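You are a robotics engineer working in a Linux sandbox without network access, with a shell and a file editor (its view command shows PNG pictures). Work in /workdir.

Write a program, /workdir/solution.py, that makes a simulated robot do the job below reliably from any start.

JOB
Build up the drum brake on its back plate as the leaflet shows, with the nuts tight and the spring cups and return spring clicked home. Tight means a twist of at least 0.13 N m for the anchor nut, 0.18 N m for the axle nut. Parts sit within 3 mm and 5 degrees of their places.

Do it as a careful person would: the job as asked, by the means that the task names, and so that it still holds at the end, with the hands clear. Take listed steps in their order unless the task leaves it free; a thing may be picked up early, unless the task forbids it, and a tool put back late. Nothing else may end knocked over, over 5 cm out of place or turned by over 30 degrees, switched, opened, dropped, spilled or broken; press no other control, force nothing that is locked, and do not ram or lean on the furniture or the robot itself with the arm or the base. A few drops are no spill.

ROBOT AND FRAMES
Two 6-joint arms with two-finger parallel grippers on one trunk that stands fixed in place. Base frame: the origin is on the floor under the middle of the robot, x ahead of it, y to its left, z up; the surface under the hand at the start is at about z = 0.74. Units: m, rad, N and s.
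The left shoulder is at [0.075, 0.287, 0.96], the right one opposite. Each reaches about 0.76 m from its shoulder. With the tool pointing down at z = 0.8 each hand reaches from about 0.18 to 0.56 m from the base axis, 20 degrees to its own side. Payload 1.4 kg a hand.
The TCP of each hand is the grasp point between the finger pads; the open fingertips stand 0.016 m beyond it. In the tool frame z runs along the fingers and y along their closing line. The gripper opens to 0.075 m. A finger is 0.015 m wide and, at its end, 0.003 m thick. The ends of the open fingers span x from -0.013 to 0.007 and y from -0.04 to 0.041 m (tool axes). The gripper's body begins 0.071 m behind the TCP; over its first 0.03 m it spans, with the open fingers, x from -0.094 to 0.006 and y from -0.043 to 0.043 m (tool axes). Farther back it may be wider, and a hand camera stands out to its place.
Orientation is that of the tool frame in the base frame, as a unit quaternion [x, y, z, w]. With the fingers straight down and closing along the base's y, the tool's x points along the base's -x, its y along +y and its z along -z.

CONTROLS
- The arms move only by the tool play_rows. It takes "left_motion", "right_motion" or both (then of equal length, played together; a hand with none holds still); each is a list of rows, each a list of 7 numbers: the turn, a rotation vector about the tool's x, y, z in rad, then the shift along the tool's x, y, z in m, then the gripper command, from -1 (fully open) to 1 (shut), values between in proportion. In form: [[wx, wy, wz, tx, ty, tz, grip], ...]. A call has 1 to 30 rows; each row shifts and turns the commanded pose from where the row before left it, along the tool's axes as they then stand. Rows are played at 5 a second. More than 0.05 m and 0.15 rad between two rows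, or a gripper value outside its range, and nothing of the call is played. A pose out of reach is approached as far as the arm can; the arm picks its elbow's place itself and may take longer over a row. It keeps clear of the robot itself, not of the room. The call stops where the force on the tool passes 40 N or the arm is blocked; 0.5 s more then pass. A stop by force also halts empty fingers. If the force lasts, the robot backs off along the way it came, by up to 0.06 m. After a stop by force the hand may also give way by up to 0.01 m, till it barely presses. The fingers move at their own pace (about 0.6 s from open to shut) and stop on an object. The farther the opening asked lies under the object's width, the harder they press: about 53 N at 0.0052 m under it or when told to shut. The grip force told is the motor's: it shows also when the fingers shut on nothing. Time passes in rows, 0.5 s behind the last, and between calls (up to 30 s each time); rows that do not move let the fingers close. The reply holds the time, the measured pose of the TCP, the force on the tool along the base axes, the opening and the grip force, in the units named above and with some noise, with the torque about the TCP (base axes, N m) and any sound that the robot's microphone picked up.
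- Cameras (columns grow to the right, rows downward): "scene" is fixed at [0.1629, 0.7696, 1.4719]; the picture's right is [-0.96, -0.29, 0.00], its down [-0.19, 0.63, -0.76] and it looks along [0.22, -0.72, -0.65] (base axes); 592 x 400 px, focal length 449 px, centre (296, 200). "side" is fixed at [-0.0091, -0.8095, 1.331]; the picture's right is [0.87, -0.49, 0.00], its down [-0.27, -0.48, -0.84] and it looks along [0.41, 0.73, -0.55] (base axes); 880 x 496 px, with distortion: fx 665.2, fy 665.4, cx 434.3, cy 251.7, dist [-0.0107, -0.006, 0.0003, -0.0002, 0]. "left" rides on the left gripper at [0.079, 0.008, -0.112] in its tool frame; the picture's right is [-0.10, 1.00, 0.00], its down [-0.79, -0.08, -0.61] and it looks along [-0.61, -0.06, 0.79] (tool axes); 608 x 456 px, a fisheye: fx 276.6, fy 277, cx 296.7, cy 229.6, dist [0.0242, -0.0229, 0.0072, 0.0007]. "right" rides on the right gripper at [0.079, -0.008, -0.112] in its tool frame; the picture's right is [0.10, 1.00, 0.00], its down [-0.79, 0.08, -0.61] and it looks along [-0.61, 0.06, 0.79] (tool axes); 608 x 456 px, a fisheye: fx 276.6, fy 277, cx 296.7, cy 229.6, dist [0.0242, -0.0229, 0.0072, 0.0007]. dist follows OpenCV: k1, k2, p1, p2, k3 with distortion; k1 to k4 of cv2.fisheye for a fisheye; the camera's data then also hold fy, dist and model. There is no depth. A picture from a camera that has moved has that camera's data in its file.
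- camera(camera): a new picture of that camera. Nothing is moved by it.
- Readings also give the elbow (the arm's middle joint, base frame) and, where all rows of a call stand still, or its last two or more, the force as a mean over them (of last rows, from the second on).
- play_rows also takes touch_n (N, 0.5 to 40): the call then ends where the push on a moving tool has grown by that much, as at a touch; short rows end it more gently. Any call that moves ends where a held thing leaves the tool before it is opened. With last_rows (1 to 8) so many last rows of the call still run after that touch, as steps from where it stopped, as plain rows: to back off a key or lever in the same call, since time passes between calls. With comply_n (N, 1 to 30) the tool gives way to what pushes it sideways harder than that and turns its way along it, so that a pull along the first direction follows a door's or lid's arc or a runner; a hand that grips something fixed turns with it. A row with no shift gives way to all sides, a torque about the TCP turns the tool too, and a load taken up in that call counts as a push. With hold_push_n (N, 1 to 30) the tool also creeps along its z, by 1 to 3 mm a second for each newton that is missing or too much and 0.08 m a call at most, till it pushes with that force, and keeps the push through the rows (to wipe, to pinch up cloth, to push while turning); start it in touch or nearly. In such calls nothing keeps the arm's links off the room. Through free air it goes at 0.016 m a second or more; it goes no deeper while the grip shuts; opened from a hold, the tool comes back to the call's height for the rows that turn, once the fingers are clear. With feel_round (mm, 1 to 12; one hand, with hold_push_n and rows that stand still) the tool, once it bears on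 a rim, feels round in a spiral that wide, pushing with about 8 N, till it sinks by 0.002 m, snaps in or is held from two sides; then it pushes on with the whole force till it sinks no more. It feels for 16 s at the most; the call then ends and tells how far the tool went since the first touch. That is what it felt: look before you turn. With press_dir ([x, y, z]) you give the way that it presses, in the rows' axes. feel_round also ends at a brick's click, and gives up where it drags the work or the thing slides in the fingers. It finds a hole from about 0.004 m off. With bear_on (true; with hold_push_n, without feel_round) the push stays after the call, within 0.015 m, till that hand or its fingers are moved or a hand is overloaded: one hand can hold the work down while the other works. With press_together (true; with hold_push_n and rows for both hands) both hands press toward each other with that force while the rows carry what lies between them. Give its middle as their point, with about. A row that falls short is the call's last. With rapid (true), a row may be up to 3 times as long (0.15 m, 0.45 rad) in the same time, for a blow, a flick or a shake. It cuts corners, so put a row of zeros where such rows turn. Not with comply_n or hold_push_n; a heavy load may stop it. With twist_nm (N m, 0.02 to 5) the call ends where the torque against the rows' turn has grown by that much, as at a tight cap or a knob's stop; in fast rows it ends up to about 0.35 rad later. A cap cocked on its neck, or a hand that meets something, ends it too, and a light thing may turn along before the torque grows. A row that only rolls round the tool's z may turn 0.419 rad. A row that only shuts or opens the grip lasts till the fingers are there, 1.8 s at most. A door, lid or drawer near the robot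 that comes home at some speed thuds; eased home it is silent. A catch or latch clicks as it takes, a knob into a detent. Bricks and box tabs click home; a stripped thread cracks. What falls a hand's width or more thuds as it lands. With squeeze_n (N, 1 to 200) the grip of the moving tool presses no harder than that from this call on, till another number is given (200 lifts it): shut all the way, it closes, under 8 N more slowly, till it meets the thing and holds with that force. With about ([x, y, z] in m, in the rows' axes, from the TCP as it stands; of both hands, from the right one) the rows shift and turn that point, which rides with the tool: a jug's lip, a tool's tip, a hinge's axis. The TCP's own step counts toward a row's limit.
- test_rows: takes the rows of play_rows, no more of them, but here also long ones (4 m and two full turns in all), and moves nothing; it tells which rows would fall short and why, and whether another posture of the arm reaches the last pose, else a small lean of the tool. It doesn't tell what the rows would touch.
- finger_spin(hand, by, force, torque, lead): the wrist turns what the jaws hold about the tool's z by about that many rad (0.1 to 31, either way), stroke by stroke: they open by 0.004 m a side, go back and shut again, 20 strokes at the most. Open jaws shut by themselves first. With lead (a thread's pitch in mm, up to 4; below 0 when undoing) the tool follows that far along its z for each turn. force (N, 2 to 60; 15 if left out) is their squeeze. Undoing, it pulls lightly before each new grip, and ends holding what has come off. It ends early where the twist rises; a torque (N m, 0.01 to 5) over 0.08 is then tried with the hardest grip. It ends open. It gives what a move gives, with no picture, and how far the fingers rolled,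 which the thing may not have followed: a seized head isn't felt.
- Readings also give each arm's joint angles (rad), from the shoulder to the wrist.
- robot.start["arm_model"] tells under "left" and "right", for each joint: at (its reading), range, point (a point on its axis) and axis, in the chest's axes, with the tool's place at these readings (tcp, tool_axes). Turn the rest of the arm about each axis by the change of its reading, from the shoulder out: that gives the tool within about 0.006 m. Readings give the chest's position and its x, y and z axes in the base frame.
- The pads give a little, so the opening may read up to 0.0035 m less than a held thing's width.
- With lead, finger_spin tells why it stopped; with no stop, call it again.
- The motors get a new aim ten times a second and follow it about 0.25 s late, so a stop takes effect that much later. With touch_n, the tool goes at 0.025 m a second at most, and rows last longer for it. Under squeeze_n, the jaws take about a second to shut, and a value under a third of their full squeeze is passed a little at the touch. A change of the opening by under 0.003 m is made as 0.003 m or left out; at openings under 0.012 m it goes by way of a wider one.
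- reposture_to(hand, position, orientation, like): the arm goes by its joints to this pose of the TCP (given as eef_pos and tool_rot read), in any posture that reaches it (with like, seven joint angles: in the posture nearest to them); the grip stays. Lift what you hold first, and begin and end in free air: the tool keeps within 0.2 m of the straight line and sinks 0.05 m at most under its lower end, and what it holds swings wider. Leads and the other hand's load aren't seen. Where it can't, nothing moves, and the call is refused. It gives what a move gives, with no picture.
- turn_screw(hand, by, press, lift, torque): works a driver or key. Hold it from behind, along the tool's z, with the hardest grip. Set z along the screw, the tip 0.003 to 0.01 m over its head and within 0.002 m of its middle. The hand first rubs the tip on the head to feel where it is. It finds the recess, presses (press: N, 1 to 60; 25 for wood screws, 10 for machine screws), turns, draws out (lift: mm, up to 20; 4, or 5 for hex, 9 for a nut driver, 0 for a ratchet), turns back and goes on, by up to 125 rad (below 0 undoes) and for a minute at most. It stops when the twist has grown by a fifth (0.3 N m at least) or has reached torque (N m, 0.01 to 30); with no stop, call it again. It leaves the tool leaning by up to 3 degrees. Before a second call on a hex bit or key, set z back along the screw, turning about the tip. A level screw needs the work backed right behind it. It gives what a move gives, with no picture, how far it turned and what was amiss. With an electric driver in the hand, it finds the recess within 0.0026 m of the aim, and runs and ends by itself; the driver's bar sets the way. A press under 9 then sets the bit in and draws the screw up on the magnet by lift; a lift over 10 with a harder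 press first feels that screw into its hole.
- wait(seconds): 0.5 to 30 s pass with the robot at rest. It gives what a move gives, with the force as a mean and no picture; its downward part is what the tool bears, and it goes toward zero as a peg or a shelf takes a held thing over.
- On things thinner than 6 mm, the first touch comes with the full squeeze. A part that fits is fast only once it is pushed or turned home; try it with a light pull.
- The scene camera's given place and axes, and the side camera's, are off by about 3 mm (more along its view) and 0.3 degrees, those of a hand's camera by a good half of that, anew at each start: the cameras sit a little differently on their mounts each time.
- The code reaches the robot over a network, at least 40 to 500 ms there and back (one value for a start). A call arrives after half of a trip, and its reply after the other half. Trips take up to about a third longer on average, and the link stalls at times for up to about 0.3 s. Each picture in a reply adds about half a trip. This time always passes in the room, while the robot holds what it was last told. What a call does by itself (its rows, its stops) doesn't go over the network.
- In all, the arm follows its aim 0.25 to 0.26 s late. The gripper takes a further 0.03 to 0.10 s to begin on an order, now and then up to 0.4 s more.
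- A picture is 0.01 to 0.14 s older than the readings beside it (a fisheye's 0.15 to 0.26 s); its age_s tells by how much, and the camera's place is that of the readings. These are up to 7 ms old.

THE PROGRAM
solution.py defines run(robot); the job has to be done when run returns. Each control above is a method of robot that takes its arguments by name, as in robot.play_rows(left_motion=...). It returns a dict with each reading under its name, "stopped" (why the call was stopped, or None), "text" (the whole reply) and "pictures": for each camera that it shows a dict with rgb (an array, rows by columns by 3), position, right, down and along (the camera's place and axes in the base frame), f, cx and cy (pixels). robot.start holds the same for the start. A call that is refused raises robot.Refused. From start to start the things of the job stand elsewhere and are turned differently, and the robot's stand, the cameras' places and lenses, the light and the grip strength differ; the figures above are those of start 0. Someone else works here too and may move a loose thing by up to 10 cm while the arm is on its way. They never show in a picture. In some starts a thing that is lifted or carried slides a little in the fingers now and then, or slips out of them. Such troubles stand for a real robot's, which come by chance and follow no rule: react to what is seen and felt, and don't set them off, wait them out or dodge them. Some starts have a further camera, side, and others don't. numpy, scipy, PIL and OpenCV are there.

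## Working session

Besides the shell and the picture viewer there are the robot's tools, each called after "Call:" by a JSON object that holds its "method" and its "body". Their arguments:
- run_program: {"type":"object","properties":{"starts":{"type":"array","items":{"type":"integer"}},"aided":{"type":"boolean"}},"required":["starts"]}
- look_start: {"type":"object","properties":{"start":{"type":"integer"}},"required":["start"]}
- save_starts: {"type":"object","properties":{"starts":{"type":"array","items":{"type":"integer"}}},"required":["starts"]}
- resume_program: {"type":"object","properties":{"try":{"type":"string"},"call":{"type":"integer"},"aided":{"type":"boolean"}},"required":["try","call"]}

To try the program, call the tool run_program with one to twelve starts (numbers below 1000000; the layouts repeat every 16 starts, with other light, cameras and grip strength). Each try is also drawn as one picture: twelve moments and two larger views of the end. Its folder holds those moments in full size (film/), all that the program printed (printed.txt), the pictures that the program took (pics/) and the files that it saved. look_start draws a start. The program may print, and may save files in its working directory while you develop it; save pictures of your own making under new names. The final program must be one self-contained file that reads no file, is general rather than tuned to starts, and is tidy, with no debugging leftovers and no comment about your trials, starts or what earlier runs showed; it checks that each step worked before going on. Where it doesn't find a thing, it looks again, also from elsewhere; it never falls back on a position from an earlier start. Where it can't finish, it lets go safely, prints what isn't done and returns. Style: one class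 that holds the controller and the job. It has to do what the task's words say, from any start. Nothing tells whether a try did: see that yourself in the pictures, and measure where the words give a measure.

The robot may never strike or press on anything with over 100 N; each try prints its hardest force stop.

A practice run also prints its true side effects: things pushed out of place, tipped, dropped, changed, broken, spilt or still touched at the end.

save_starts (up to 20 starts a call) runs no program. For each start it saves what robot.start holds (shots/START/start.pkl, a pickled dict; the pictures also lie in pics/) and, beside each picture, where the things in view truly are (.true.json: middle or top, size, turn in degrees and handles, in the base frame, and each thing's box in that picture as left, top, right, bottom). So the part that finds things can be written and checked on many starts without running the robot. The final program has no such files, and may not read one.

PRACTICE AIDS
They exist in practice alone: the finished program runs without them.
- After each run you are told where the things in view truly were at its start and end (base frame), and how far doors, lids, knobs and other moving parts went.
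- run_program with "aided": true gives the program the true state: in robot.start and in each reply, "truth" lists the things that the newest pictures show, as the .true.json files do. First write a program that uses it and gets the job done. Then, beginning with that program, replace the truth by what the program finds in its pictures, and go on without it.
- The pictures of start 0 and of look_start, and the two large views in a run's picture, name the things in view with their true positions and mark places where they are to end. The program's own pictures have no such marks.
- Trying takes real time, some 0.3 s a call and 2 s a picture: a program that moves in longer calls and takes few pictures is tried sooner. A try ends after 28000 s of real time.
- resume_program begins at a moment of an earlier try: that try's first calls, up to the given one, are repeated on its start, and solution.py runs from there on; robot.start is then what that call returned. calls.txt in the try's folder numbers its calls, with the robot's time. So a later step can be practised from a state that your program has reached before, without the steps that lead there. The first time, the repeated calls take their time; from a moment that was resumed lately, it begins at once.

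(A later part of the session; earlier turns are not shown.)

```bash
cd /workdir; cat src/65_stock.py src/70_plan.py
```

```text
    # ------------------------------------------------------------------ keeping stock

    def lacking(self):
        """The kinds of which not all are mounted yet."""
        return [kind for kind, traits in KINDS.items() if sum(part.kind == kind for part in self.mounted) < traits.count]

    def take_stock(self, views):
        """Lists the loose parts that views of the whole table show."""
        self.loose, maps = [], self.edge_maps(views)
        fits = [fit for kind in LARGE if kind in self.lacking()
                for fit in (self.find_return_spring(views) if kind == "return spring" else self.find_large(kind, views, maps))]
        for fit in sorted(fits, key=lambda fit: -fit.score):
            taken = any(fit.kind == part.kind or self.overlap(fit, part) for part in self.loose)
            if fit.score > (0.06 if fit.kind == "return spring" else 0.2) and not taken:
                fit.odds = {fit.kind: fit.score}
                self.loose.append(fit)
        self.add_small(views, self.blobs(views, self.obstacles())[:32])
        for part in self.loose:  #dev
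            self.note("stock", part.kind, self.middle(part), np.arccos(min(1, part.pose[2, 2])) / DEG, {k: round(float(v), 2) for k, v in part.odds.items()})  #dev

    def overlap(self, body, other):
        """Whether two fits claim the same room."""
        points = self.carry(body.pose, body.shape.balls[::3, :3])
        return np.mean(self.distance([other], points) < 3 * MM) > 0.35

    def add_small(self, views, blobs):
        """Adds what lies at each blob to the loose parts, with the odds of its being each kind."""
        for _, spot in blobs:
            rivals = self.find_small(views, spot, self.small_kinds()) if self.distance(self.loose, spot[None])[0] > 5 * MM else []
            for rival in rivals:
                rival.score -= np.clip(abs(self.lowest(rival) - self.lowest(self.grounded(rival))) / MM - 5, 0, 10) * 0.02
            if rivals:
                best = max(rivals, key=lambda rival: rival.score)
                best.odds = {rival.kind: rival.score for rival in sorted(rivals, key=lambda rival: rival.score)}
                if best.score > 0.08 and not any(self.overlap(best, part) for part in self.loose):
                    self.loose.append(best)
            if sum(view.fields is not None for view in views) > 8:
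                self.forget_fields(views)

    def approach(self, hand, body, side):
        """Brings the hand's camera close to a body, from one side of the line from the shoulder; tells whether it could."""
        point, size = self.middle(body), np.linalg.norm(body.shape.high - body.shape.low)
        turns, tilts, backs, depths = (grid.ravel() for grid in np.meshgrid(
            np.arange(-10, 61, 10) * DEG, np.arange(0, 46, 5) * DEG, (0.02, 0.04), np.array([0.04, 0.06, 0.09]) + 0.25 * size))
        axes = self.tool_turn(np.arctan2(*(point - hand.shoulder)[1::-1]) + side * turns, tilts)
        poses = self.frames(point - np.einsum("nij,nj->ni", axes, np.c_[backs + 0.1 * size, 0 * backs, depths]), axes)
        eyes, bodies = poses[:, :3] @ hand.mount[:, 3], self.obstacles()
        costs = sum(self.strain(hand, self.frame(-UP * sag) @ poses, hand.opening, [*bodies, body]) for sag in (0, 0.012))
        costs += np.linalg.norm(eyes - point, axis=1) * 12 + np.abs(turns - 40 * DEG)
        points = self.carry(body.pose, body.shape.balls[::9, :3]) + UP * 3 * MM
        usable = np.argsort(costs)[:min(np.isfinite(costs).sum(), 150)]
        for index in usable:
            costs[index] += 4 * self.hidden(self.obstacles(body), points, eyes[index]).mean()
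        if len(usable):
            self.travel(hand, poses[min(usable, key=costs.__getitem__)], exact=False)
        return len(usable) > 0

    def inspect(self, part):
        """Takes a close look at a listed part from two sides, and lists instead what is there."""
        hand = min(self.hands, key=lambda hand: np.linalg.norm(hand.shoulder - self.middle(part)))
        self.park(self.other(hand))
        self.tag = "inspect " + part.kind  #dev
        self.open_to(hand, FULL_OPENING)
        return self.examine(part, [self.look(hand) for side in SIDES if self.approach(hand, part, side)])

    def examine(self, part, views):
        """Replaces a listed part by what close views show at its place."""
        point = self.middle(part)
        self.loose = [other for other in self.loose if other is not part and (
            other.seen or other.kind in LARGE or np.linalg.norm(self.middle(other) - point) > 0.02)]
        if not views:
            return []
        rivals = self.large_rivals(part, views) if part.kind in LARGE else []
        if part.kind == "camshaft" or not any(rival.score > 0.25 for rival in rivals):
            near = [(np.linalg.norm(spot - point) * 10 - odd, spot) for odd, spot in self.blobs(views, self.obstacles())
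                    if np.linalg.norm((spot - point)[:2]) < 0.035]
            rivals += self.small_rivals(part, views, min(near, key=lambda entry: entry[0], default=(0, point))[1])
        rivals.sort(key=lambda rival: -rival.score)
        found = [rival for rival in rivals[:1] if rival.score > 0.22]
        for other in found:
            other.seen, other.odds = True, {other.kind: 1.0}
            other.rivals = " ".join("%s/%.0f:%.2f" % (r.kind, np.arccos(np.clip(r.pose[2, 2], -1, 1)) / DEG, r.score) for r in rivals[1:4])  #dev
            self.note("inspected", other.kind, self.middle(other), np.arccos(min(1, other.pose[2, 2])) / DEG, other.score, other.rivals)  #dev
        self.loose += found
        self.forget_fields(views)
        return found

    def grounded(self, body):
        """The body, set down on what is under it; flat parts may lie on the boards' stands."""
        points, flat = self.middle(body)[None], body.kind in ("link", "washer")
        if flat or "shoe" in body.kind:
            points = self.carry(body.pose, body.shape.balls[::3, :3]) * 0.85 + points * 0.15
        floor = np.percentile(self.floor_under(points, [self.plate, *self.boards, *self.mounted], flat), 88)
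        return self.body(body.kind, self.frame(UP * (floor - self.lowest(body))) @ body.pose)

    def fit_apart(self, body, views, tilt, rise=1.3 * MM):
        """A body fitted to each view by itself, at the mean of the fits; it scores less where they disagree."""
        fits, others = [], self.obstacles()
        yaw = 0.15 if KINDS[body.kind].order or abs(body.pose[2, 2]) < 0.99 else 0
        for view in views:
            fits.append(self.body(body.kind, (fits[-1] if fits else body).pose.copy()))
            self.snap(fits[-1], view, 0.006)
            self.refine(fits[-1], [view], 3 * MM, rise, tilt, yaw, (3, 2, 1.2, 0.8), others)
            fits[-1].score += self.colour_match(fits[-1], view)
        middles, weights = np.array([self.middle(fit) for fit in fits]), [max(fit.score, 0.05) ** 2 for fit in fits]
        turn = Rotation.from_matrix([fit.pose[:3, :3] for fit in fits]).mean(weights).as_matrix()
        mean = self.body(body.kind, self.frame(middles.mean(0) - turn @ body.shape.centre, turn))
        mean.score = np.mean([fit.score for fit in fits]) - 0.02 * max(np.linalg.norm(np.ptp(middles, axis=0)) / MM - 3.5, 0)
        return mean

    def large_rivals(self, part, views):
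        """Close fits of a large part and of what it may have been mistaken for, lying level or as it was seen."""
        if part.kind == "return spring":
            return self.find_return_spring(views)[:1]
        trials, rivals = [part], []
        if "shoe" in part.kind:
            trials.append(self.body("left shoe" if part.kind == "right shoe" else "right shoe", part.pose @ self.frame(turn=(0, 0, np.pi))))
        for trial in trials:
            level = self.grounded(self.settled(trial, self.resting(trial.kind, trial.pose[:3, :3])[0]))
            rivals += [self.fit_apart(level, views, 0), self.fit_apart(trial, views, 0.05, 3 * MM)]
            rivals[-1].score -= 0.05
        return rivals

    def small_rivals(self, part, views, spot):
        """Close fits of the small parts that may lie at a spot, at rest or else leaning on something."""
        colours = {self.colour_near(view, spot) for view in views}
        kinds = [kind for kind in self.small_kinds() if KINDS[kind].colour in colours]
        rivals = []
        for tilts in (None, (25, 55, 125, 155)):
            if not any(rival.score > 0.36 for rival in rivals):
                for order in (views, views[::-1])[:len(views)]:
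                    for guess in self.guesses(order[0], spot, kinds, tilts):
                        rivals.append(self.fit_apart(guess, order, 0.25, 3 * MM) if tilts else self.fit_apart(guess, order, 0))
                        rivals[-1].score -= 0.06 * bool(tilts)
        return rivals

    def small_kinds(self):
        return [kind for kind in self.lacking() if kind not in LARGE or kind == "camshaft"]

    def fetch(self, place, shunned):
        """Finds a loose part for a place and makes sure of it from close by; looks over the table again if need be."""
        kind = place.kind
        for patience, side in ((5, 1), (5, -1), (8, 0)):
            for _ in range(patience):
                likely = [part for part in self.loose if kind in part.odds and not any(part is other for other in shunned)]
                if not likely:
                    break
                part = max(likely, key=lambda part: part.odds[kind] + 0.2 * (part.kind == kind)
                           - 0.3 * np.linalg.norm(self.middle(part) - place.pose[:3, 3]) + 0.2 * abs(part.pose[2, 2]))
                for found in [part] if part.seen else self.inspect(part):
                    if found.kind == kind:
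                        return found
            if side:
                self.take_stock(self.resurvey(side))
        return None

    def resurvey(self, side):
        """New pictures of the table, from lower down and from one side."""
        self.tag = "resurvey"  #dev
        views = []
        for hand in self.hands:
            self.park(self.other(hand))
            self.open_to(hand, 0.0)
            for x, out in PATCHES:
                patch = self.body("patch", self.plate.pose @ self.frame((x, -hand.side * out, 0)))
                views += [self.look(hand)] if self.approach(hand, patch, side) else []
        self.anchor(views)
        return views

    # ------------------------------------------------------------------ planning grips

    def strain(self, hand, poses, opening, bodies, load=None):
        """How near each tool pose comes to the joints' limits and to other things; infinite where it can't be taken."""
        joints = self.solve(hand, poses)
        slack = (self.slack(joints) - 0.04) / 0.25
        strain, reached = np.full(len(poses), np.inf), slack > 0
        if reached.any():
            room, fingers = self.gaps(hand, joints[reached], opening, bodies, load, 0.014, alone=True)
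            shares = np.array([slack[reached], room[:, fingers].min(1) / 0.005, (room[:, ~fingers].min(1) - 0.0015) / 0.01])
            lean = self.tilt(poses[reached])
            total = (np.maximum(1 - shares, 0) ** 2).sum(0) + 0.5 * (lean - 10 * DEG) ** 2 + 0.04 * joints[reached, 5] ** 2
            total += 2 * poses[reached, 2, 1] ** 2
            strain[reached] = np.where(shares.min(0) > 0, total, np.inf)
        return strain

    def pinch_poses(self, part, point, direction, width, along):
        """The tool poses that pinch a part at a point, closing nearly level, at every tilt."""
        point, direction = self.carry(part.pose, np.multiply(point, MM)), part.pose[:3, :3] @ direction
        if along:
            closings = [direction] if abs(direction[2]) < 0.3 else []
        elif abs(direction[2]) > 0.99:
            closings = self.spin(2, np.arange(0, np.pi, 15 * DEG))[:, :, 0]
        else:
            level = np.cross(direction, UP) / np.linalg.norm(direction[:2])
            leans = np.arange(-36, 37, 12) * DEG if part.kind == "return spring" else [0]
            closings = [level * np.cos(lean) + np.cross(direction, level) * np.sin(lean) for lean in leans]
        turns = [np.zeros((0, 3, 3))]
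        for closing in (*closings, *np.negative(closings)):
            down = (closing * closing[2] - UP) / np.linalg.norm(closing[:2])
            turns.append(np.c_[np.cross(closing, down), closing, down] @ self.spin(1, -TILTS))
        turns = np.concatenate(turns)
        poses = self.frames(point - turns @ PAD, turns)
        floor = self.floor_under(point[None], [self.plate, *self.boards])[0]
        poses[:, 2, 3] += np.clip(floor + 1.5 * MM - self.tip_height(poses), 0, 5 * MM)
        fingers = self.finger_balls((width + 3) * MM)
        centres = fingers[:, :3] @ np.swapaxes(turns, 1, 2) + poses[:, None, :3, 3]
        return poses[(self.distance([part], centres, 0.015) - fingers[:, 3]).min(1, initial=1) > 0]

    def tip_height(self, poses):
        """How high the lowest point of the fingers is."""
        tips = self.finger_balls(0)[:20]
        return (poses[:, 2, :3] @ tips[:, :3].T - tips[:, 3]).min(1) + poses[:, 2, 3]

    def pinch_strains(self, hand, poses, width, bodies):
        """For each pose, the least strain with which the fingers close on a width, and the opening that goes with it."""
        spares = np.array([18, 12, 7]) * MM
        strains = np.tile(self.strain(hand, poses, width, bodies), (3, 1))
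        strains[:, self.slack(self.solve(hand, self.frame(UP * 0.03) @ poses)) < 0.02] = np.inf
        free = np.isfinite(strains[0])
        for row, spare, toll in zip(strains, spares, (0, 0.25, 0.8)):
            row[free] = np.maximum(row[free], self.strain(hand, poses[free], width + spare, bodies)) + toll
        return strains.min(0), width + spares[strains.argmin(0)]

    def headroom(self, part, point, flat):
        """How high the fingertips may stay and still grip a part: under its top, or under the axis of one that could roll out."""
        if part.kind == "return spring" or abs(part.pose[2, 2]) < 0.7 and not flat:
            return self.carry(part.pose, np.multiply(point, MM))[2] - 3.5 * MM
        return self.carry(part.pose, part.shape.balls[:, :3])[:, 2].max() - 4 * MM

    def picks(self, part, nudges=NUDGES[:1]):
        """The ways in which either hand can take a part, the easiest first; ways already tried count as harder."""
        picks, others = [], self.obstacles(part)
        for (point, direction, width, along), hand in product(PINCHES[part.kind], self.hands):
            plain, best = self.pinch_poses(part, point, direction, width, along), {}
            room = np.maximum(self.headroom(part, point, along and direction[2]) - self.tip_height(plain), 0.1 * MM) / MM
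            for ahead, up in nudges:
                tolls = (ahead / 6) ** 2 + 0.05 * up + 1.2 * (up / room) ** 2
                worth = [k for k in np.flatnonzero(up <= room) if k not in best or best[k].strain > tolls[k] + 0.9]
                poses = plain[worth]
                poses[:, :3, 3] += (np.cross(poses[:, :3, 1], UP) * ahead + UP * up) * MM
                for k, pose, strain, opening in zip(worth, poses, *self.pinch_strains(hand, poses, width * MM, others)):
                    if strain + tolls[k] < (best[k].strain if k in best else np.inf):
                        best[k] = Record(hand=hand, pose=pose, grip=self.inverse(pose) @ part.pose, width=width * MM,
                                         opening=opening, strain=strain + tolls[k])
            picks += best.values()
        for pick, pose in product(picks, self.spent):
            pick.strain += np.exp(-(((pose - pick.pose) * [1, 1, 1, 15]) ** 2).sum() / 0.3)
        return sorted(picks, key=lambda pick: pick.strain)

    def likenesses(self, kind):
        """The moves of a part onto itself."""
        traits = KINDS[kind]
        order = 24 if traits.order in (0, 6) else traits.order
        moves = self.frames(np.zeros(3), self.spin(2, np.arange(order) * 2 * np.pi / order))
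        flip = self.frame(2 * self.shapes[kind].centre[2] * UP, (np.pi, 0, 0))
        return np.concatenate([moves, moves @ flip]) if traits.reversible else moves

    def best_mount(self, hand, grip, width, place, bodies):
        """The easiest way to bring a held part to its place: strain, the part's pose, and the height at which to let go."""
        seats = place.pose @ self.likenesses(place.kind)
        poses = seats @ self.inverse(grip)
        usable = self.slack(self.solve(hand, self.frame(UP * (place.levels[0] + 0.012)) @ poses)) > 0.02
        best = np.inf, None, 0.0
        for drop in place.drops if usable.any() else ():
            toll = (drop - place.drops[0]) * 60
            if toll < best[0]:
                strains = self.strain(hand, self.frame(UP * drop) @ poses[usable], width + 4 * MM, bodies) + toll
                best = min(best, (strains.min(), seats[usable][strains.argmin()], drop), key=lambda entry: entry[0])
        return best

    def direct_pick(self, part, picks, place, least):
        """The pick from which a part goes straight to its place with the least strain, if there is one under that."""
        best, tried, bodies = None, {}, self.obstacles(part)
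        for pick in picks:
            if pick.strain < least:
                alike = pick.grip[:3, 2] if KINDS[part.kind].order in (0, 6) else pick.grip[:3, :3].ravel()
                key = (pick.hand.name, pick.width, *np.round(alike, 2), *np.round(pick.grip[:3, 3], 3))
                if key not in tried:
                    tried[key] = self.best_mount(pick.hand, pick.grip, pick.width, place, bodies)[0]
                if pick.strain + tried[key] < least:
                    best, least = pick, pick.strain + tried[key]
        self.least = least  #dev
        return best

    def berths(self, part, turn, bodies):
        """The poses, of a part so turned and then at any yaw, in which it has room and level ground to itself."""
        x, y = np.meshgrid(np.arange(-0.15, 0.141, 0.02), np.arange(-0.38, 0.381, 0.02))
        spots = self.carry(self.plate.pose, np.c_[x.ravel(), y.ravel(), np.zeros(x.size)])
        spots[:, 2] = self.floor_under(spots, [self.plate, *self.boards])
        spots = spots[(spots[:, 2] < self.plate.pose[2, 3] - 0.02) & (self.distance(bodies, spots + UP * 11 * MM) > 9 * MM)]
        laid = self.laid(part.kind, turn, np.zeros(2), 0)
        outline = self.carry(laid.pose, laid.shape.balls[::len(laid.shape.balls) // 40, :3]) * [1, 1, 0]
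        if "shoe" not in part.kind:
            outline = np.vstack([outline, np.c_[self.arc(22)[::9] * MM, np.zeros(13)]])
        moves = self.frames(spots[:, None], self.spin(2, np.arange(0, 360, 15) * DEG)).reshape(-1, 4, 4)
        points = outline @ np.swapaxes(moves[:, :3, :3], 1, 2) + moves[:, None, :3, 3]
        level = np.abs(self.floor_under(points, [self.plate, *self.boards]) - points[..., 2]).max(1) < 2 * MM
        roomy = self.distance(bodies, points[level] + UP * 11 * MM, 0.01).min(1, initial=1) > 9 * MM
        return moves[level][roomy] @ laid.pose

    def resting(self, kind, turn):
        """The tilt into which a part drops from a turn on level ground, and the angle that it drops through."""
        traits = KINDS[kind]
        tilt = np.arccos(np.clip(abs(turn[2, 2]) if traits.reversible else turn[2, 2], -1, 1)) / DEG
        rest = min(traits.rests, key=lambda rest: abs(rest - tilt))
        askew = np.arcsin(min(abs(turn[2, 1]), 1)) / DEG if traits.order in (1, 2) else 0
        return rest, max(abs(rest - tilt) * (3 if kind == "camshaft" and rest == 0 else 1), askew)

    def set_downs(self, part, picks, place):
        """Ways to pick a part and put it down nearer upright, or handier for mounting; the most promising first."""
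        bodies, options, order = self.obstacles(part), {}, KINDS[part.kind].order
        for pick in picks:
            for tilt in TILTS if abs(pick.pose[2, 1]) < 0.1 else ():
                rest, fall = self.resting(part.kind, self.tool_turn(0, tilt) @ pick.grip[:3, :3])
                cost = pick.strain + (fall / 12) ** 2 + max(abs(tilt - 5 * DEG) / DEG - 35, 0) / 8
                if fall < 24:
                    options.setdefault((rest, pick.hand.name), []).append((cost, pick, tilt))
        nearest = min(self.hands, key=lambda hand: np.linalg.norm(hand.shoulder - place.pose[:3, 3]))
        for (rest, _), entries in sorted(options.items(), key=lambda item: item[0][0] + min(entry[0] for entry in item[1])):
            for _, pick, tilt in sorted(entries, key=lambda entry: entry[0])[:3]:
                seats = self.berths(part, self.tool_turn(0, tilt) @ pick.grip[:3, :3], bodies)
                poses = seats @ self.inverse(pick.grip)
                strains = self.strain(pick.hand, self.frame(UP * 2 * MM) @ poses, pick.width + 10 * MM, bodies)
                strains += np.abs(np.linalg.norm(poses[:, :2, 3] - nearest.shoulder[:2], axis=1) - 0.36) * 6
                if order in (1, 2) and rest == 0:
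                    strains -= 0.5 * np.cos(order * (self.heading(seats) - self.heading(place.pose)))
                for _ in range(3):
                    if np.isfinite(strains).any():
                        index = strains.argmin()
                        yield pick, seats[index], self.settled(self.body(part.kind, seats[index]), rest)
                        strains[np.abs((poses - poses[index]) * [1, 1, 1, 6]).max((1, 2)) < 0.4] = np.inf

    def settled(self, part, rest):
        """A part after it has dropped into a rest tilt."""
        axis = part.pose[:3, 2] * (np.sign(part.pose[2, 2] + 1e-9) if KINDS[part.kind].reversible else 1)
        hinge = np.cross(UP, axis) / (np.linalg.norm(axis[:2]) + 1e-9)
        turn = self.frame(turn=hinge * (rest * DEG - np.arccos(np.clip(axis[2], -1, 1))))[:3, :3] @ part.pose[:3, :3]
        return self.laid(part.kind, turn, self.middle(part), self.lowest(part))

    def hangings(self, part, picks):
        """Ways to lay the return spring across its two blocks, where it rolls upright by itself."""
        hung = self.body(part.kind, self.boards[0].pose @ self.frame(np.add(SPRING_BLOCKS, (0, 0, 1.05 - RING_RISE)) * MM))
        rolls = np.arange(-120, 121, 10) * DEG
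        rises = (RING_RISE * (1 - np.cos(rolls) + np.abs(np.sin(rolls)))) * MM
        seats = hung.pose @ self.frames(np.c_[-RING_RISE * MM * np.sin(rolls), 0 * rolls, rises], self.spin(1, rolls))
        seats = np.concatenate([seats, seats @ self.frame(turn=(0, 0, np.pi))])
        options = []
        for pick in picks[:60]:
            strains = self.strain(pick.hand, seats @ self.inverse(pick.grip), pick.width + 10 * MM, self.obstacles(part))
            strains += pick.strain + np.tile(rolls, 2) ** 2
            options.append((strains.min(), pick, seats[strains.argmin()]))
        for strain, pick, seat in sorted(options, key=lambda option: option[0])[:1]:
            if np.isfinite(strain):
                yield pick, seat, hung

    def plan(self, part, picks, place, detours, bearable):
        """The first pick on a way to mount a part, and where to put it down in between (None: nowhere)."""
        pick = self.direct_pick(part, picks, place, bearable)
        if pick or not detours:
            return pick, None
        moves = self.set_downs(part, picks, place)
        if part.kind == "return spring":
            moves = chain(self.hangings(part, picks), (move for move in moves if move[2].pose[2, 2] < 0.9))
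        loose = self.loose
        for pick, seat, result in islice(moves, 12 // detours):
            self.loose = [body for body in loose if body is not part]
            onward = self.plan(result, self.picks(result), place, detours - 1, bearable - 0.6)[0]
            self.loose = loose
            if onward:
                return pick, seat
        return None, None

    def best_plan(self, part, place):
        """A plan for a part that is easy on the arm, or else any that there is."""
        picks = self.picks(part, NUDGES)
        plans = (self.plan(part, picks, place, *terms) for terms in ((1, 2.6), (1, np.inf), (2, np.inf)))
        return next((plan for plan in plans if plan[0]), (None, None))
```

```bash
cd /workdir; cat src/80_handle.py
```

```text
    # ------------------------------------------------------------------ taking and leaving parts

    def line(self, hand, pose, step=4 * MM):
        """Rows of true joint angles along a straight way from where the tool is to a pose."""
        start = self.tool_pose(hand)
        turn = self.twist(self.inverse(start) @ pose)[3:]
        count = int(max(np.linalg.norm((pose - start)[:3, 3]) / step, np.linalg.norm(turn) / 0.06)) + 1
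        shares = np.linspace(0, 1, count + 1)[1:, None]
        return self.solve(hand, self.frames(start[:3, 3] + shares * (pose - start)[:3, 3],
                                            start[:3, :3] @ Rotation.from_rotvec(shares * turn).as_matrix()))

    def rise(self, hand, height):
        """Lifts the hand straight up, at first slowly."""
        rows = self.spaced(hand, self.raised(hand, self.tool_pose(hand), height), 0.08)
        self.glide((hand, np.vstack([rows[:4], rows[4::3], rows[-1:]])))

    def shut(self, hand, width, squeeze=200):
        """Closes the fingers gently on something of that width; tells whether they hold it."""
        if hand.opening > width + 8 * MM:
            self.set_opening(hand, width + 4 * MM)
        self.set_opening(hand, 0, squeeze_n=squeeze)
        self.note("shut", hand.name, width / MM, hand.width / MM, self.reply[hand.name + "_finger_force"])  #dev
        return -4 * MM < hand.width - width < 2 * MM

    def resight(self, hand, part):
        """Corrects a loose part's pose by a picture from just above; tells whether it still lies there."""
        view, fit = self.look(hand), self.body(part.kind, part.pose.copy())
        self.snap(fit, view, 0.009)
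        yaw = 0.05 if KINDS[part.kind].order or abs(part.pose[2, 2]) < 0.9 else 0
        self.refine(fit, [view], 2 * MM, 1.3 * MM, 0.005, yaw, (2, 1.2, 0.8), self.obstacles(part))
        self.note("resight", part.kind, fit.score, (fit.pose - part.pose)[:3, 3] / MM)  #dev
        there = fit.score + self.colour_match(fit, view) > 0.13 and np.linalg.norm(self.middle(fit) - self.middle(part)) < 9 * MM
        part.pose = fit.pose if there else part.pose
        return there

    def take(self, part, pick):
        """Looks at a part once more, grips it and lifts it; tells whether the hand has it."""
        hand, part.seen = pick.hand, False
        self.spent.append(pick.pose)
        self.park(self.other(hand))
        self.tag = "take " + part.kind  #dev
        self.open_to(hand, pick.opening)
        self.travel(hand, self.frame(UP * 0.026) @ pick.pose)
        if not self.resight(hand, part):
            return False
        pose = part.pose @ self.inverse(pick.grip)
        self.settle(hand, pose, 2 * MM, self.led(hand, self.line(hand, pose)))
        if self.shut(hand, pick.width):
            self.loose = [other for other in self.loose if other is not part]
            hand.held, hand.hold, hand.grip = part, hand.width, pick.grip.copy()
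            hand.grip[[0, 2], 3] = (self.inverse(self.tool_pose(hand)) @ part.pose)[[0, 2], 3]
            hand.grasp = hand.grip
        else:
            self.set_opening(hand, pick.opening)
        self.rise(hand, 0.04)
        return self.holding(hand)

    def holding(self, hand):
        """Whether the hand still has its part; one that is gone is listed where it may have fallen."""
        if hand.held and hand.width < hand.hold - 3.5 * MM:
            self.note("LOST", hand.held.kind, hand.width / MM)  #dev
            self.list_loose(self.grounded(self.body(hand.held.kind, self.tool_pose(hand) @ hand.grip)))
            hand.held = None
        return hand.held is not None

    def list_loose(self, part):
        part.seen, part.odds = False, {part.kind: 1.0}
        self.loose.append(part)

    def sight_held(self, hand, view):
        """Fits the held part's place in the fingers to a view; it may have slid or swung between the pads."""
        tool, others = view.pose @ self.inverse(hand.mount), self.obstacles()[:1]
        pivot, fits = tool @ self.frame(PAD), []
        spread = np.array([2 * MM, 0.5 * MM, 2 * MM, 0.7 * DEG, 1.5 * DEG, 0.7 * DEG])
        for swing in (None, 0, -7, 7, -15, 15):
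            body = self.body(hand.held.kind, pivot @ self.frame(turn=Y * (swing or 0) * DEG) @ self.frame(-PAD) @ hand.grasp)
            if swing is not None:
                self.snap(body, view, 0.008, tool[:3, [0, 2]].T * [[0.8], [1]])
            found = self.fit([body], [view], pivot, spread, (4, 3, 2, 1.2, 0.8), others)
            fits.append((found.score - (0 if swing is None else 0.05 + 0.003 * abs(swing)), found, self.inverse(tool) @ body.pose))
        merit, found, start = max(fits, key=lambda entry: entry[0])
        self.note("held", hand.held.kind, np.array([f[0] for f in fits]), np.r_[found.state[:3] / MM, found.state[3:] / DEG])  #dev
        if merit > 0.15:
            hand.grasp, hand.grip = start, self.inverse(tool) @ found.move @ tool @ start

    def locate(self, hand):
        """Takes a picture and makes the arm's model agree with the plate in it; follows the plate if it has slid."""
        view = self.look(hand)
        held = [self.body(hand.held.kind, self.tool_pose(hand) @ hand.grip)] if hand.held else []
        sighting = self.sight_plate(view, 6, held) or self.sight_plate(view, 40, held, least=0.25)
        if sighting:
            self.repose(view)
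            x, y, _, _, _, yaw = self.twist(self.inverse(self.plate.pose) @ view.pose @ self.inverse(sighting.camera))
            self.note("located", sighting.score, np.array([x / MM, y / MM, yaw / DEG]))  #dev
            if np.hypot(x, y) > 6 * MM or abs(yaw) > 1.8 * DEG:
                self.note("PLATE MOVED")  #dev
                move = self.plate.pose @ self.frame((x, y, 0), UP * yaw) @ self.inverse(self.plate.pose)
                for body in (self.plate, self.site, *self.mounted):
                    body.pose = move @ body.pose
            view.pose = self.plate.pose @ sighting.camera
            hand.local = hand.local + self.solve(hand, view.pose @ self.inverse(hand.mount)) - self.true_joints(hand)
        return view

    def let_go(self, hand):
        """Opens the fingers as wide as there is room for, and draws the hand up."""
        joints, others = self.true_joints(hand)[None], self.obstacles()
        rooms = {}
        for spare in np.array([16, 12, 8, 5]) * MM:
            room, fingers = self.gaps(hand, joints + self.solve(hand, self.frame(UP * 2 * MM) @ self.tool_pose(hand)) - joints[0],
                                      hand.width + spare, others, limit=0.003, alone=True)
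            rooms[spare] = room[0, fingers].min() + 0.1 * spare
        self.set_opening(hand, hand.width + max(rooms, key=rooms.get))
        hand.held = None
        self.rise(hand, 0.045)

    def set_down(self, hand, pose):
        """Stands the held part on what is under a pose and lists it as loose again."""
        kind = hand.held.kind
        place = Record(kind=kind, pose=pose, foot=self.shapes[kind].centre)
        self.tag = "set down " + kind  #dev
        self.travel(hand, self.over(hand, place, UP * 0.015))
        if self.holding(hand):
            self.sight_held(hand, self.look(hand))
            self.settle(hand, self.over(hand, place, UP * 5 * MM))
            self.work(hand, [self.pushing(hand, place, UP * z * MM, push=-UP * (z < 0)) for z in (4, 3, 2, 1, 0, -1, -1.5, -1.5, -1.5)])
            self.relax(hand)
        if self.holding(hand):
            self.let_go(hand)
            part = self.body(kind, pose)
            self.list_loose(self.settled(part, self.resting(kind, pose[:3, :3])[0]))

    def put_aside(self, hand):
        """Sets down what the hand holds: where there is room, or else where it was taken."""
        part = hand.held
        pick = Record(hand=hand, pose=self.frame(turn=DOWN), grip=hand.grip, width=hand.width, strain=0)
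        self.set_down(hand, next((seat for _, seat, _ in self.set_downs(part, [pick], self.site)), part.pose))

    # ------------------------------------------------------------------ fitting parts by feel

    def over(self, hand, place, shift, turn=(0, 0, 0)):
        """The tool's pose with the held part shifted from its place, and turned about its foot."""
        foot = self.carry(place.pose, place.foot)
        return self.frame(foot + shift, turn) @ self.frame(-foot) @ place.pose @ self.inverse(hand.grip)

    def offset(self, hand, place):
        """How far the held part's foot is from its place."""
        return self.carry(self.tool_pose(hand) @ hand.grip, place.foot) - self.carry(place.pose, place.foot)

    def pushing(self, hand, place, shift, turn=(0, 0, 0), push=(0, 0, 0)):
        """The command at which the part, shifted and turned from its place, pushes with a force at its foot."""
        joints = self.aim_for(hand, self.solve(hand, self.over(hand, place, shift, turn)))
        return joints + self.strain_for(hand, joints, self.carry(hand.grip, place.foot), np.asarray(push, float))

    def work(self, hand, rows, dither=1.15, **options):
        """Plays commands in touch with the work, with a dither that keeps the joints from sticking."""
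        return self.play((hand, self.shaken(np.array(rows), dither, dither)), **options)

    def relax(self, hand):
        """Takes the push off the hand, where it is."""
        self.play((hand, np.linspace(hand.command, hand.joints, 4)[1:]))

    def line_up(self, hand, place):
        """Brings the held part just over its place, by sight; tells whether the hand still has it."""
        self.travel(hand, self.over(hand, place, UP * (place.levels[0] + 0.012)))
        for last in (False, True):
            if self.holding(hand):
                self.sight_held(hand, self.locate(hand))
                self.note("offset", (self.offset(hand, place) - UP * place.levels[0]) / MM)  #dev
                if not last:
                    self.settle(hand, self.over(hand, place, UP * (place.levels[0] + 6 * MM)))
        return self.holding(hand)

    def sweeps(self, hand, place, level):
        """The ways in which there is room and reach to sweep the leaning part onto its place, the best first."""
        if not place.lean:
            return []
        ahead = self.over(hand, place, UP * level)[:3, 0] * [-1, -1, 0] * np.sign(place.lean)
        ahead /= np.linalg.norm(ahead)
        ways = place.ways or [ahead, -ahead, np.cross(UP, ahead), np.cross(ahead, UP)]
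        poses = [self.over(hand, place, UP * level - way * 4 * MM, np.cross(way, UP) * place.lean) for way in ways]
        strains = self.strain(hand, np.array(poses), hand.width, self.obstacles()) + 0.15 * np.arange(len(ways))
        return [ways[index] for index in np.argsort(strains)[:np.isfinite(strains).sum()]]

    def peck(self, hand, place, mouth):
        """Sets the part straight down on a pin's top or a hole's mouth, whose chamfer may lead it in."""
        self.settle(hand, self.over(hand, place, mouth + UP * 4 * MM), 1.6 * MM)
        self.work(hand, [self.pushing(hand, place, mouth + UP * z * MM) for z in range(3, -5, -1)]
                  + [self.pushing(hand, place, mouth - UP * 4 * MM, push=-UP * force) for force in (1, 2, 3, 3, 3, 3, 3, 3)], 1.3)
        self.note("pecked", (self.offset(hand, place) - mouth) / MM)  #dev

    def thread(self, hand, place, mouth, way):
        """Leans the part, sweeps it along a way over a pin's top or a hole's mouth until it catches, and rights it."""
        turn, start = np.cross(way, UP) * place.lean, mouth - way * 4 * MM
        self.settle(hand, self.over(hand, place, start + UP * 5 * MM, turn), 3 * MM)
        self.work(hand, [self.pushing(hand, place, start + UP * z * MM, turn) for z in (4, 3, 2, 1, 0, -1, -2, -2)]
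                  + [self.pushing(hand, place, start - UP * 2 * MM, turn, -UP * 3)] * 4, 1.3)
        self.note("touched", (self.offset(hand, place) - mouth) / MM, way)  #dev
        shares = np.minimum(np.linspace(0, 1.3, 14), 1)
        self.work(hand, [self.pushing(hand, place, start + (mouth - start) * share - UP * 3 * MM, turn, way * 3 * share - UP * 4)
                         for share in shares]
                  + [self.pushing(hand, place, mouth - UP * (3 + 3 * share) * MM, turn * (1 - share), way * (3 - 3 * share ** 3) - UP * 4)
                     for share in shares], 1.1)
        self.note("swept", (self.offset(hand, place) - mouth) / MM)  #dev

    def lower(self, hand, place, height):
        """Lets the part down along its pin to a height over its place."""
        here = self.offset(hand, place)
        heights = np.r_[np.arange(here[2], height, -2.5 * MM)[1:], np.full(5, height)]
        self.work(hand, [self.pushing(hand, place, np.r_[here[:2], z], push=-UP * 2) for z in heights], 1.3)
        self.note("lowered", self.offset(hand, place) / MM, height / MM)  #dev

    def wiggle(self, hand, place, push):
        """Pushes the part to all four sides; gives the middle of where it went and how far apart that was."""
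        here, ends = self.offset(hand, place), []
        ahead = self.tool_pose(hand)[:3, 1] * [1, 1, 0]
        for way in (np.cross(ahead, UP), np.cross(UP, ahead), ahead, -ahead):
            self.work(hand, [self.pushing(hand, place, here, push=way * 2.5 * share - UP * push) for share in (0.3, 0.7, 1, 1, 1, 1)], 1.0)
            ends.append(self.offset(hand, place))
        centre, apart = np.mean(ends, axis=0), max(np.linalg.norm((ends[0] - ends[1])[:2]), np.linalg.norm((ends[2] - ends[3])[:2]))
        self.work(hand, [self.pushing(hand, place, centre, push=-UP * push)] * 4)
        self.note("wiggled", centre / MM, apart / MM, *(np.array(ends) - centre) / MM)  #dev
        return centre, apart

    def stir(self, hand, place, height, push=4):
        """Presses the part down while it is moved round and twisted a little, so that it drops into its seat."""
        here = np.r_[self.offset(hand, place)[:2], height]
        steps = np.arange(56)
        size = np.minimum(np.minimum(steps + 1, steps[::-1]) / 8, 1)
        self.work(hand, [self.pushing(hand, place, here, UP * 3.5 * DEG * share * np.sin(step * 0.27),
                                      np.array([np.cos(step * 0.65), np.sin(step * 0.65), 0]) * 2.5 * share - UP * push)
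                         for step, share in zip(steps, size)], 1.0)
        self.note("stirred", self.offset(hand, place) / MM)  #dev

    def draw_up(self, hand, place, height):
        """Draws the part back up along its pin."""
        here = self.offset(hand, place)
        self.work(hand, [self.pushing(hand, place, np.r_[here[:2], z]) for z in np.r_[np.arange(here[2], height, 2.5 * MM), height]], 1.3)

    def caught(self, hand, place, level, floor):
        """Lets the part down from a level and feels whether a pin guides it; a clip is then pressed home."""
        if place.kind in CLIPS:
            here = self.offset(hand, place)
            return self.snapped or here[2] < level - MM and np.linalg.norm(here[:2]) < 6 * MM and self.click_home(hand, place)
        probe = max(floor, level - 12 * MM)
        self.lower(hand, place, probe)
        here = self.offset(hand, place)
        if not self.holding(hand) or here[2] > max(probe + 3.5 * MM, (probe + level) / 2) or np.linalg.norm(here[:2]) > 11 * MM:
            return False
        centre, apart = self.wiggle(hand, place, 1.5)
        return apart < 8 * MM + place.play and np.linalg.norm(centre[:2]) < 9 * MM

    def engage(self, hand, place, level, floor):
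        """Gets the part onto a pin or step that it meets at a level, and down to a floor; tells whether it is on."""
        ways = self.sweeps(hand, place, level)
        for attempt, (ahead, aside, leaning) in enumerate(TRIES):
            across = self.tool_pose(hand)[:3, 1] * [1, 1, 0]
            slip = (np.cross(across, UP) * ahead + across * aside) * (level == place.levels[0])
            if leaning and ways:
                self.thread(hand, place, UP * level + slip * 4 * MM, ways[attempt % len(ways)])
            else:
                self.peck(hand, place, UP * level + slip * 2.2 * MM)
            if self.holding(hand) and self.caught(hand, place, level, floor):
                if floor < level - 12 * MM:
                    self.lower(hand, place, floor)
                return self.holding(hand)
            if self.holding(hand):
                self.draw_up(hand, place, level + 8 * MM)
            if not self.holding(hand):
                return False
            self.sight_held(hand, self.locate(hand))
        return False

    def put_on(self, hand, place):
        """Puts the held part onto its place, short of letting go; tells whether it is on."""
        self.tag = "mount " + place.kind  #dev
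        self.snapped = False
        self.sight_held(hand, self.look(hand))
        _, seat, drop = self.best_mount(hand, hand.grip, hand.width, place, self.obstacles())
        if seat is None:
            _, seat, drop = self.best_mount(hand, hand.grasp, hand.width, place, self.obstacles())
        if seat is None:
            return False
        if seat[2, 2] < 0:
            flip = self.likenesses(place.kind)[len(self.likenesses(place.kind)) // 2]
            seat, hand.grip, hand.grasp = seat @ flip, hand.grip @ flip, hand.grasp @ flip
        place.pose = seat
        floors = [level + 6 * MM for level in place.levels[1:]] + [drop]
        return self.line_up(hand, place) and all(self.engage(hand, place, *stage) for stage in zip(place.levels, floors))
```

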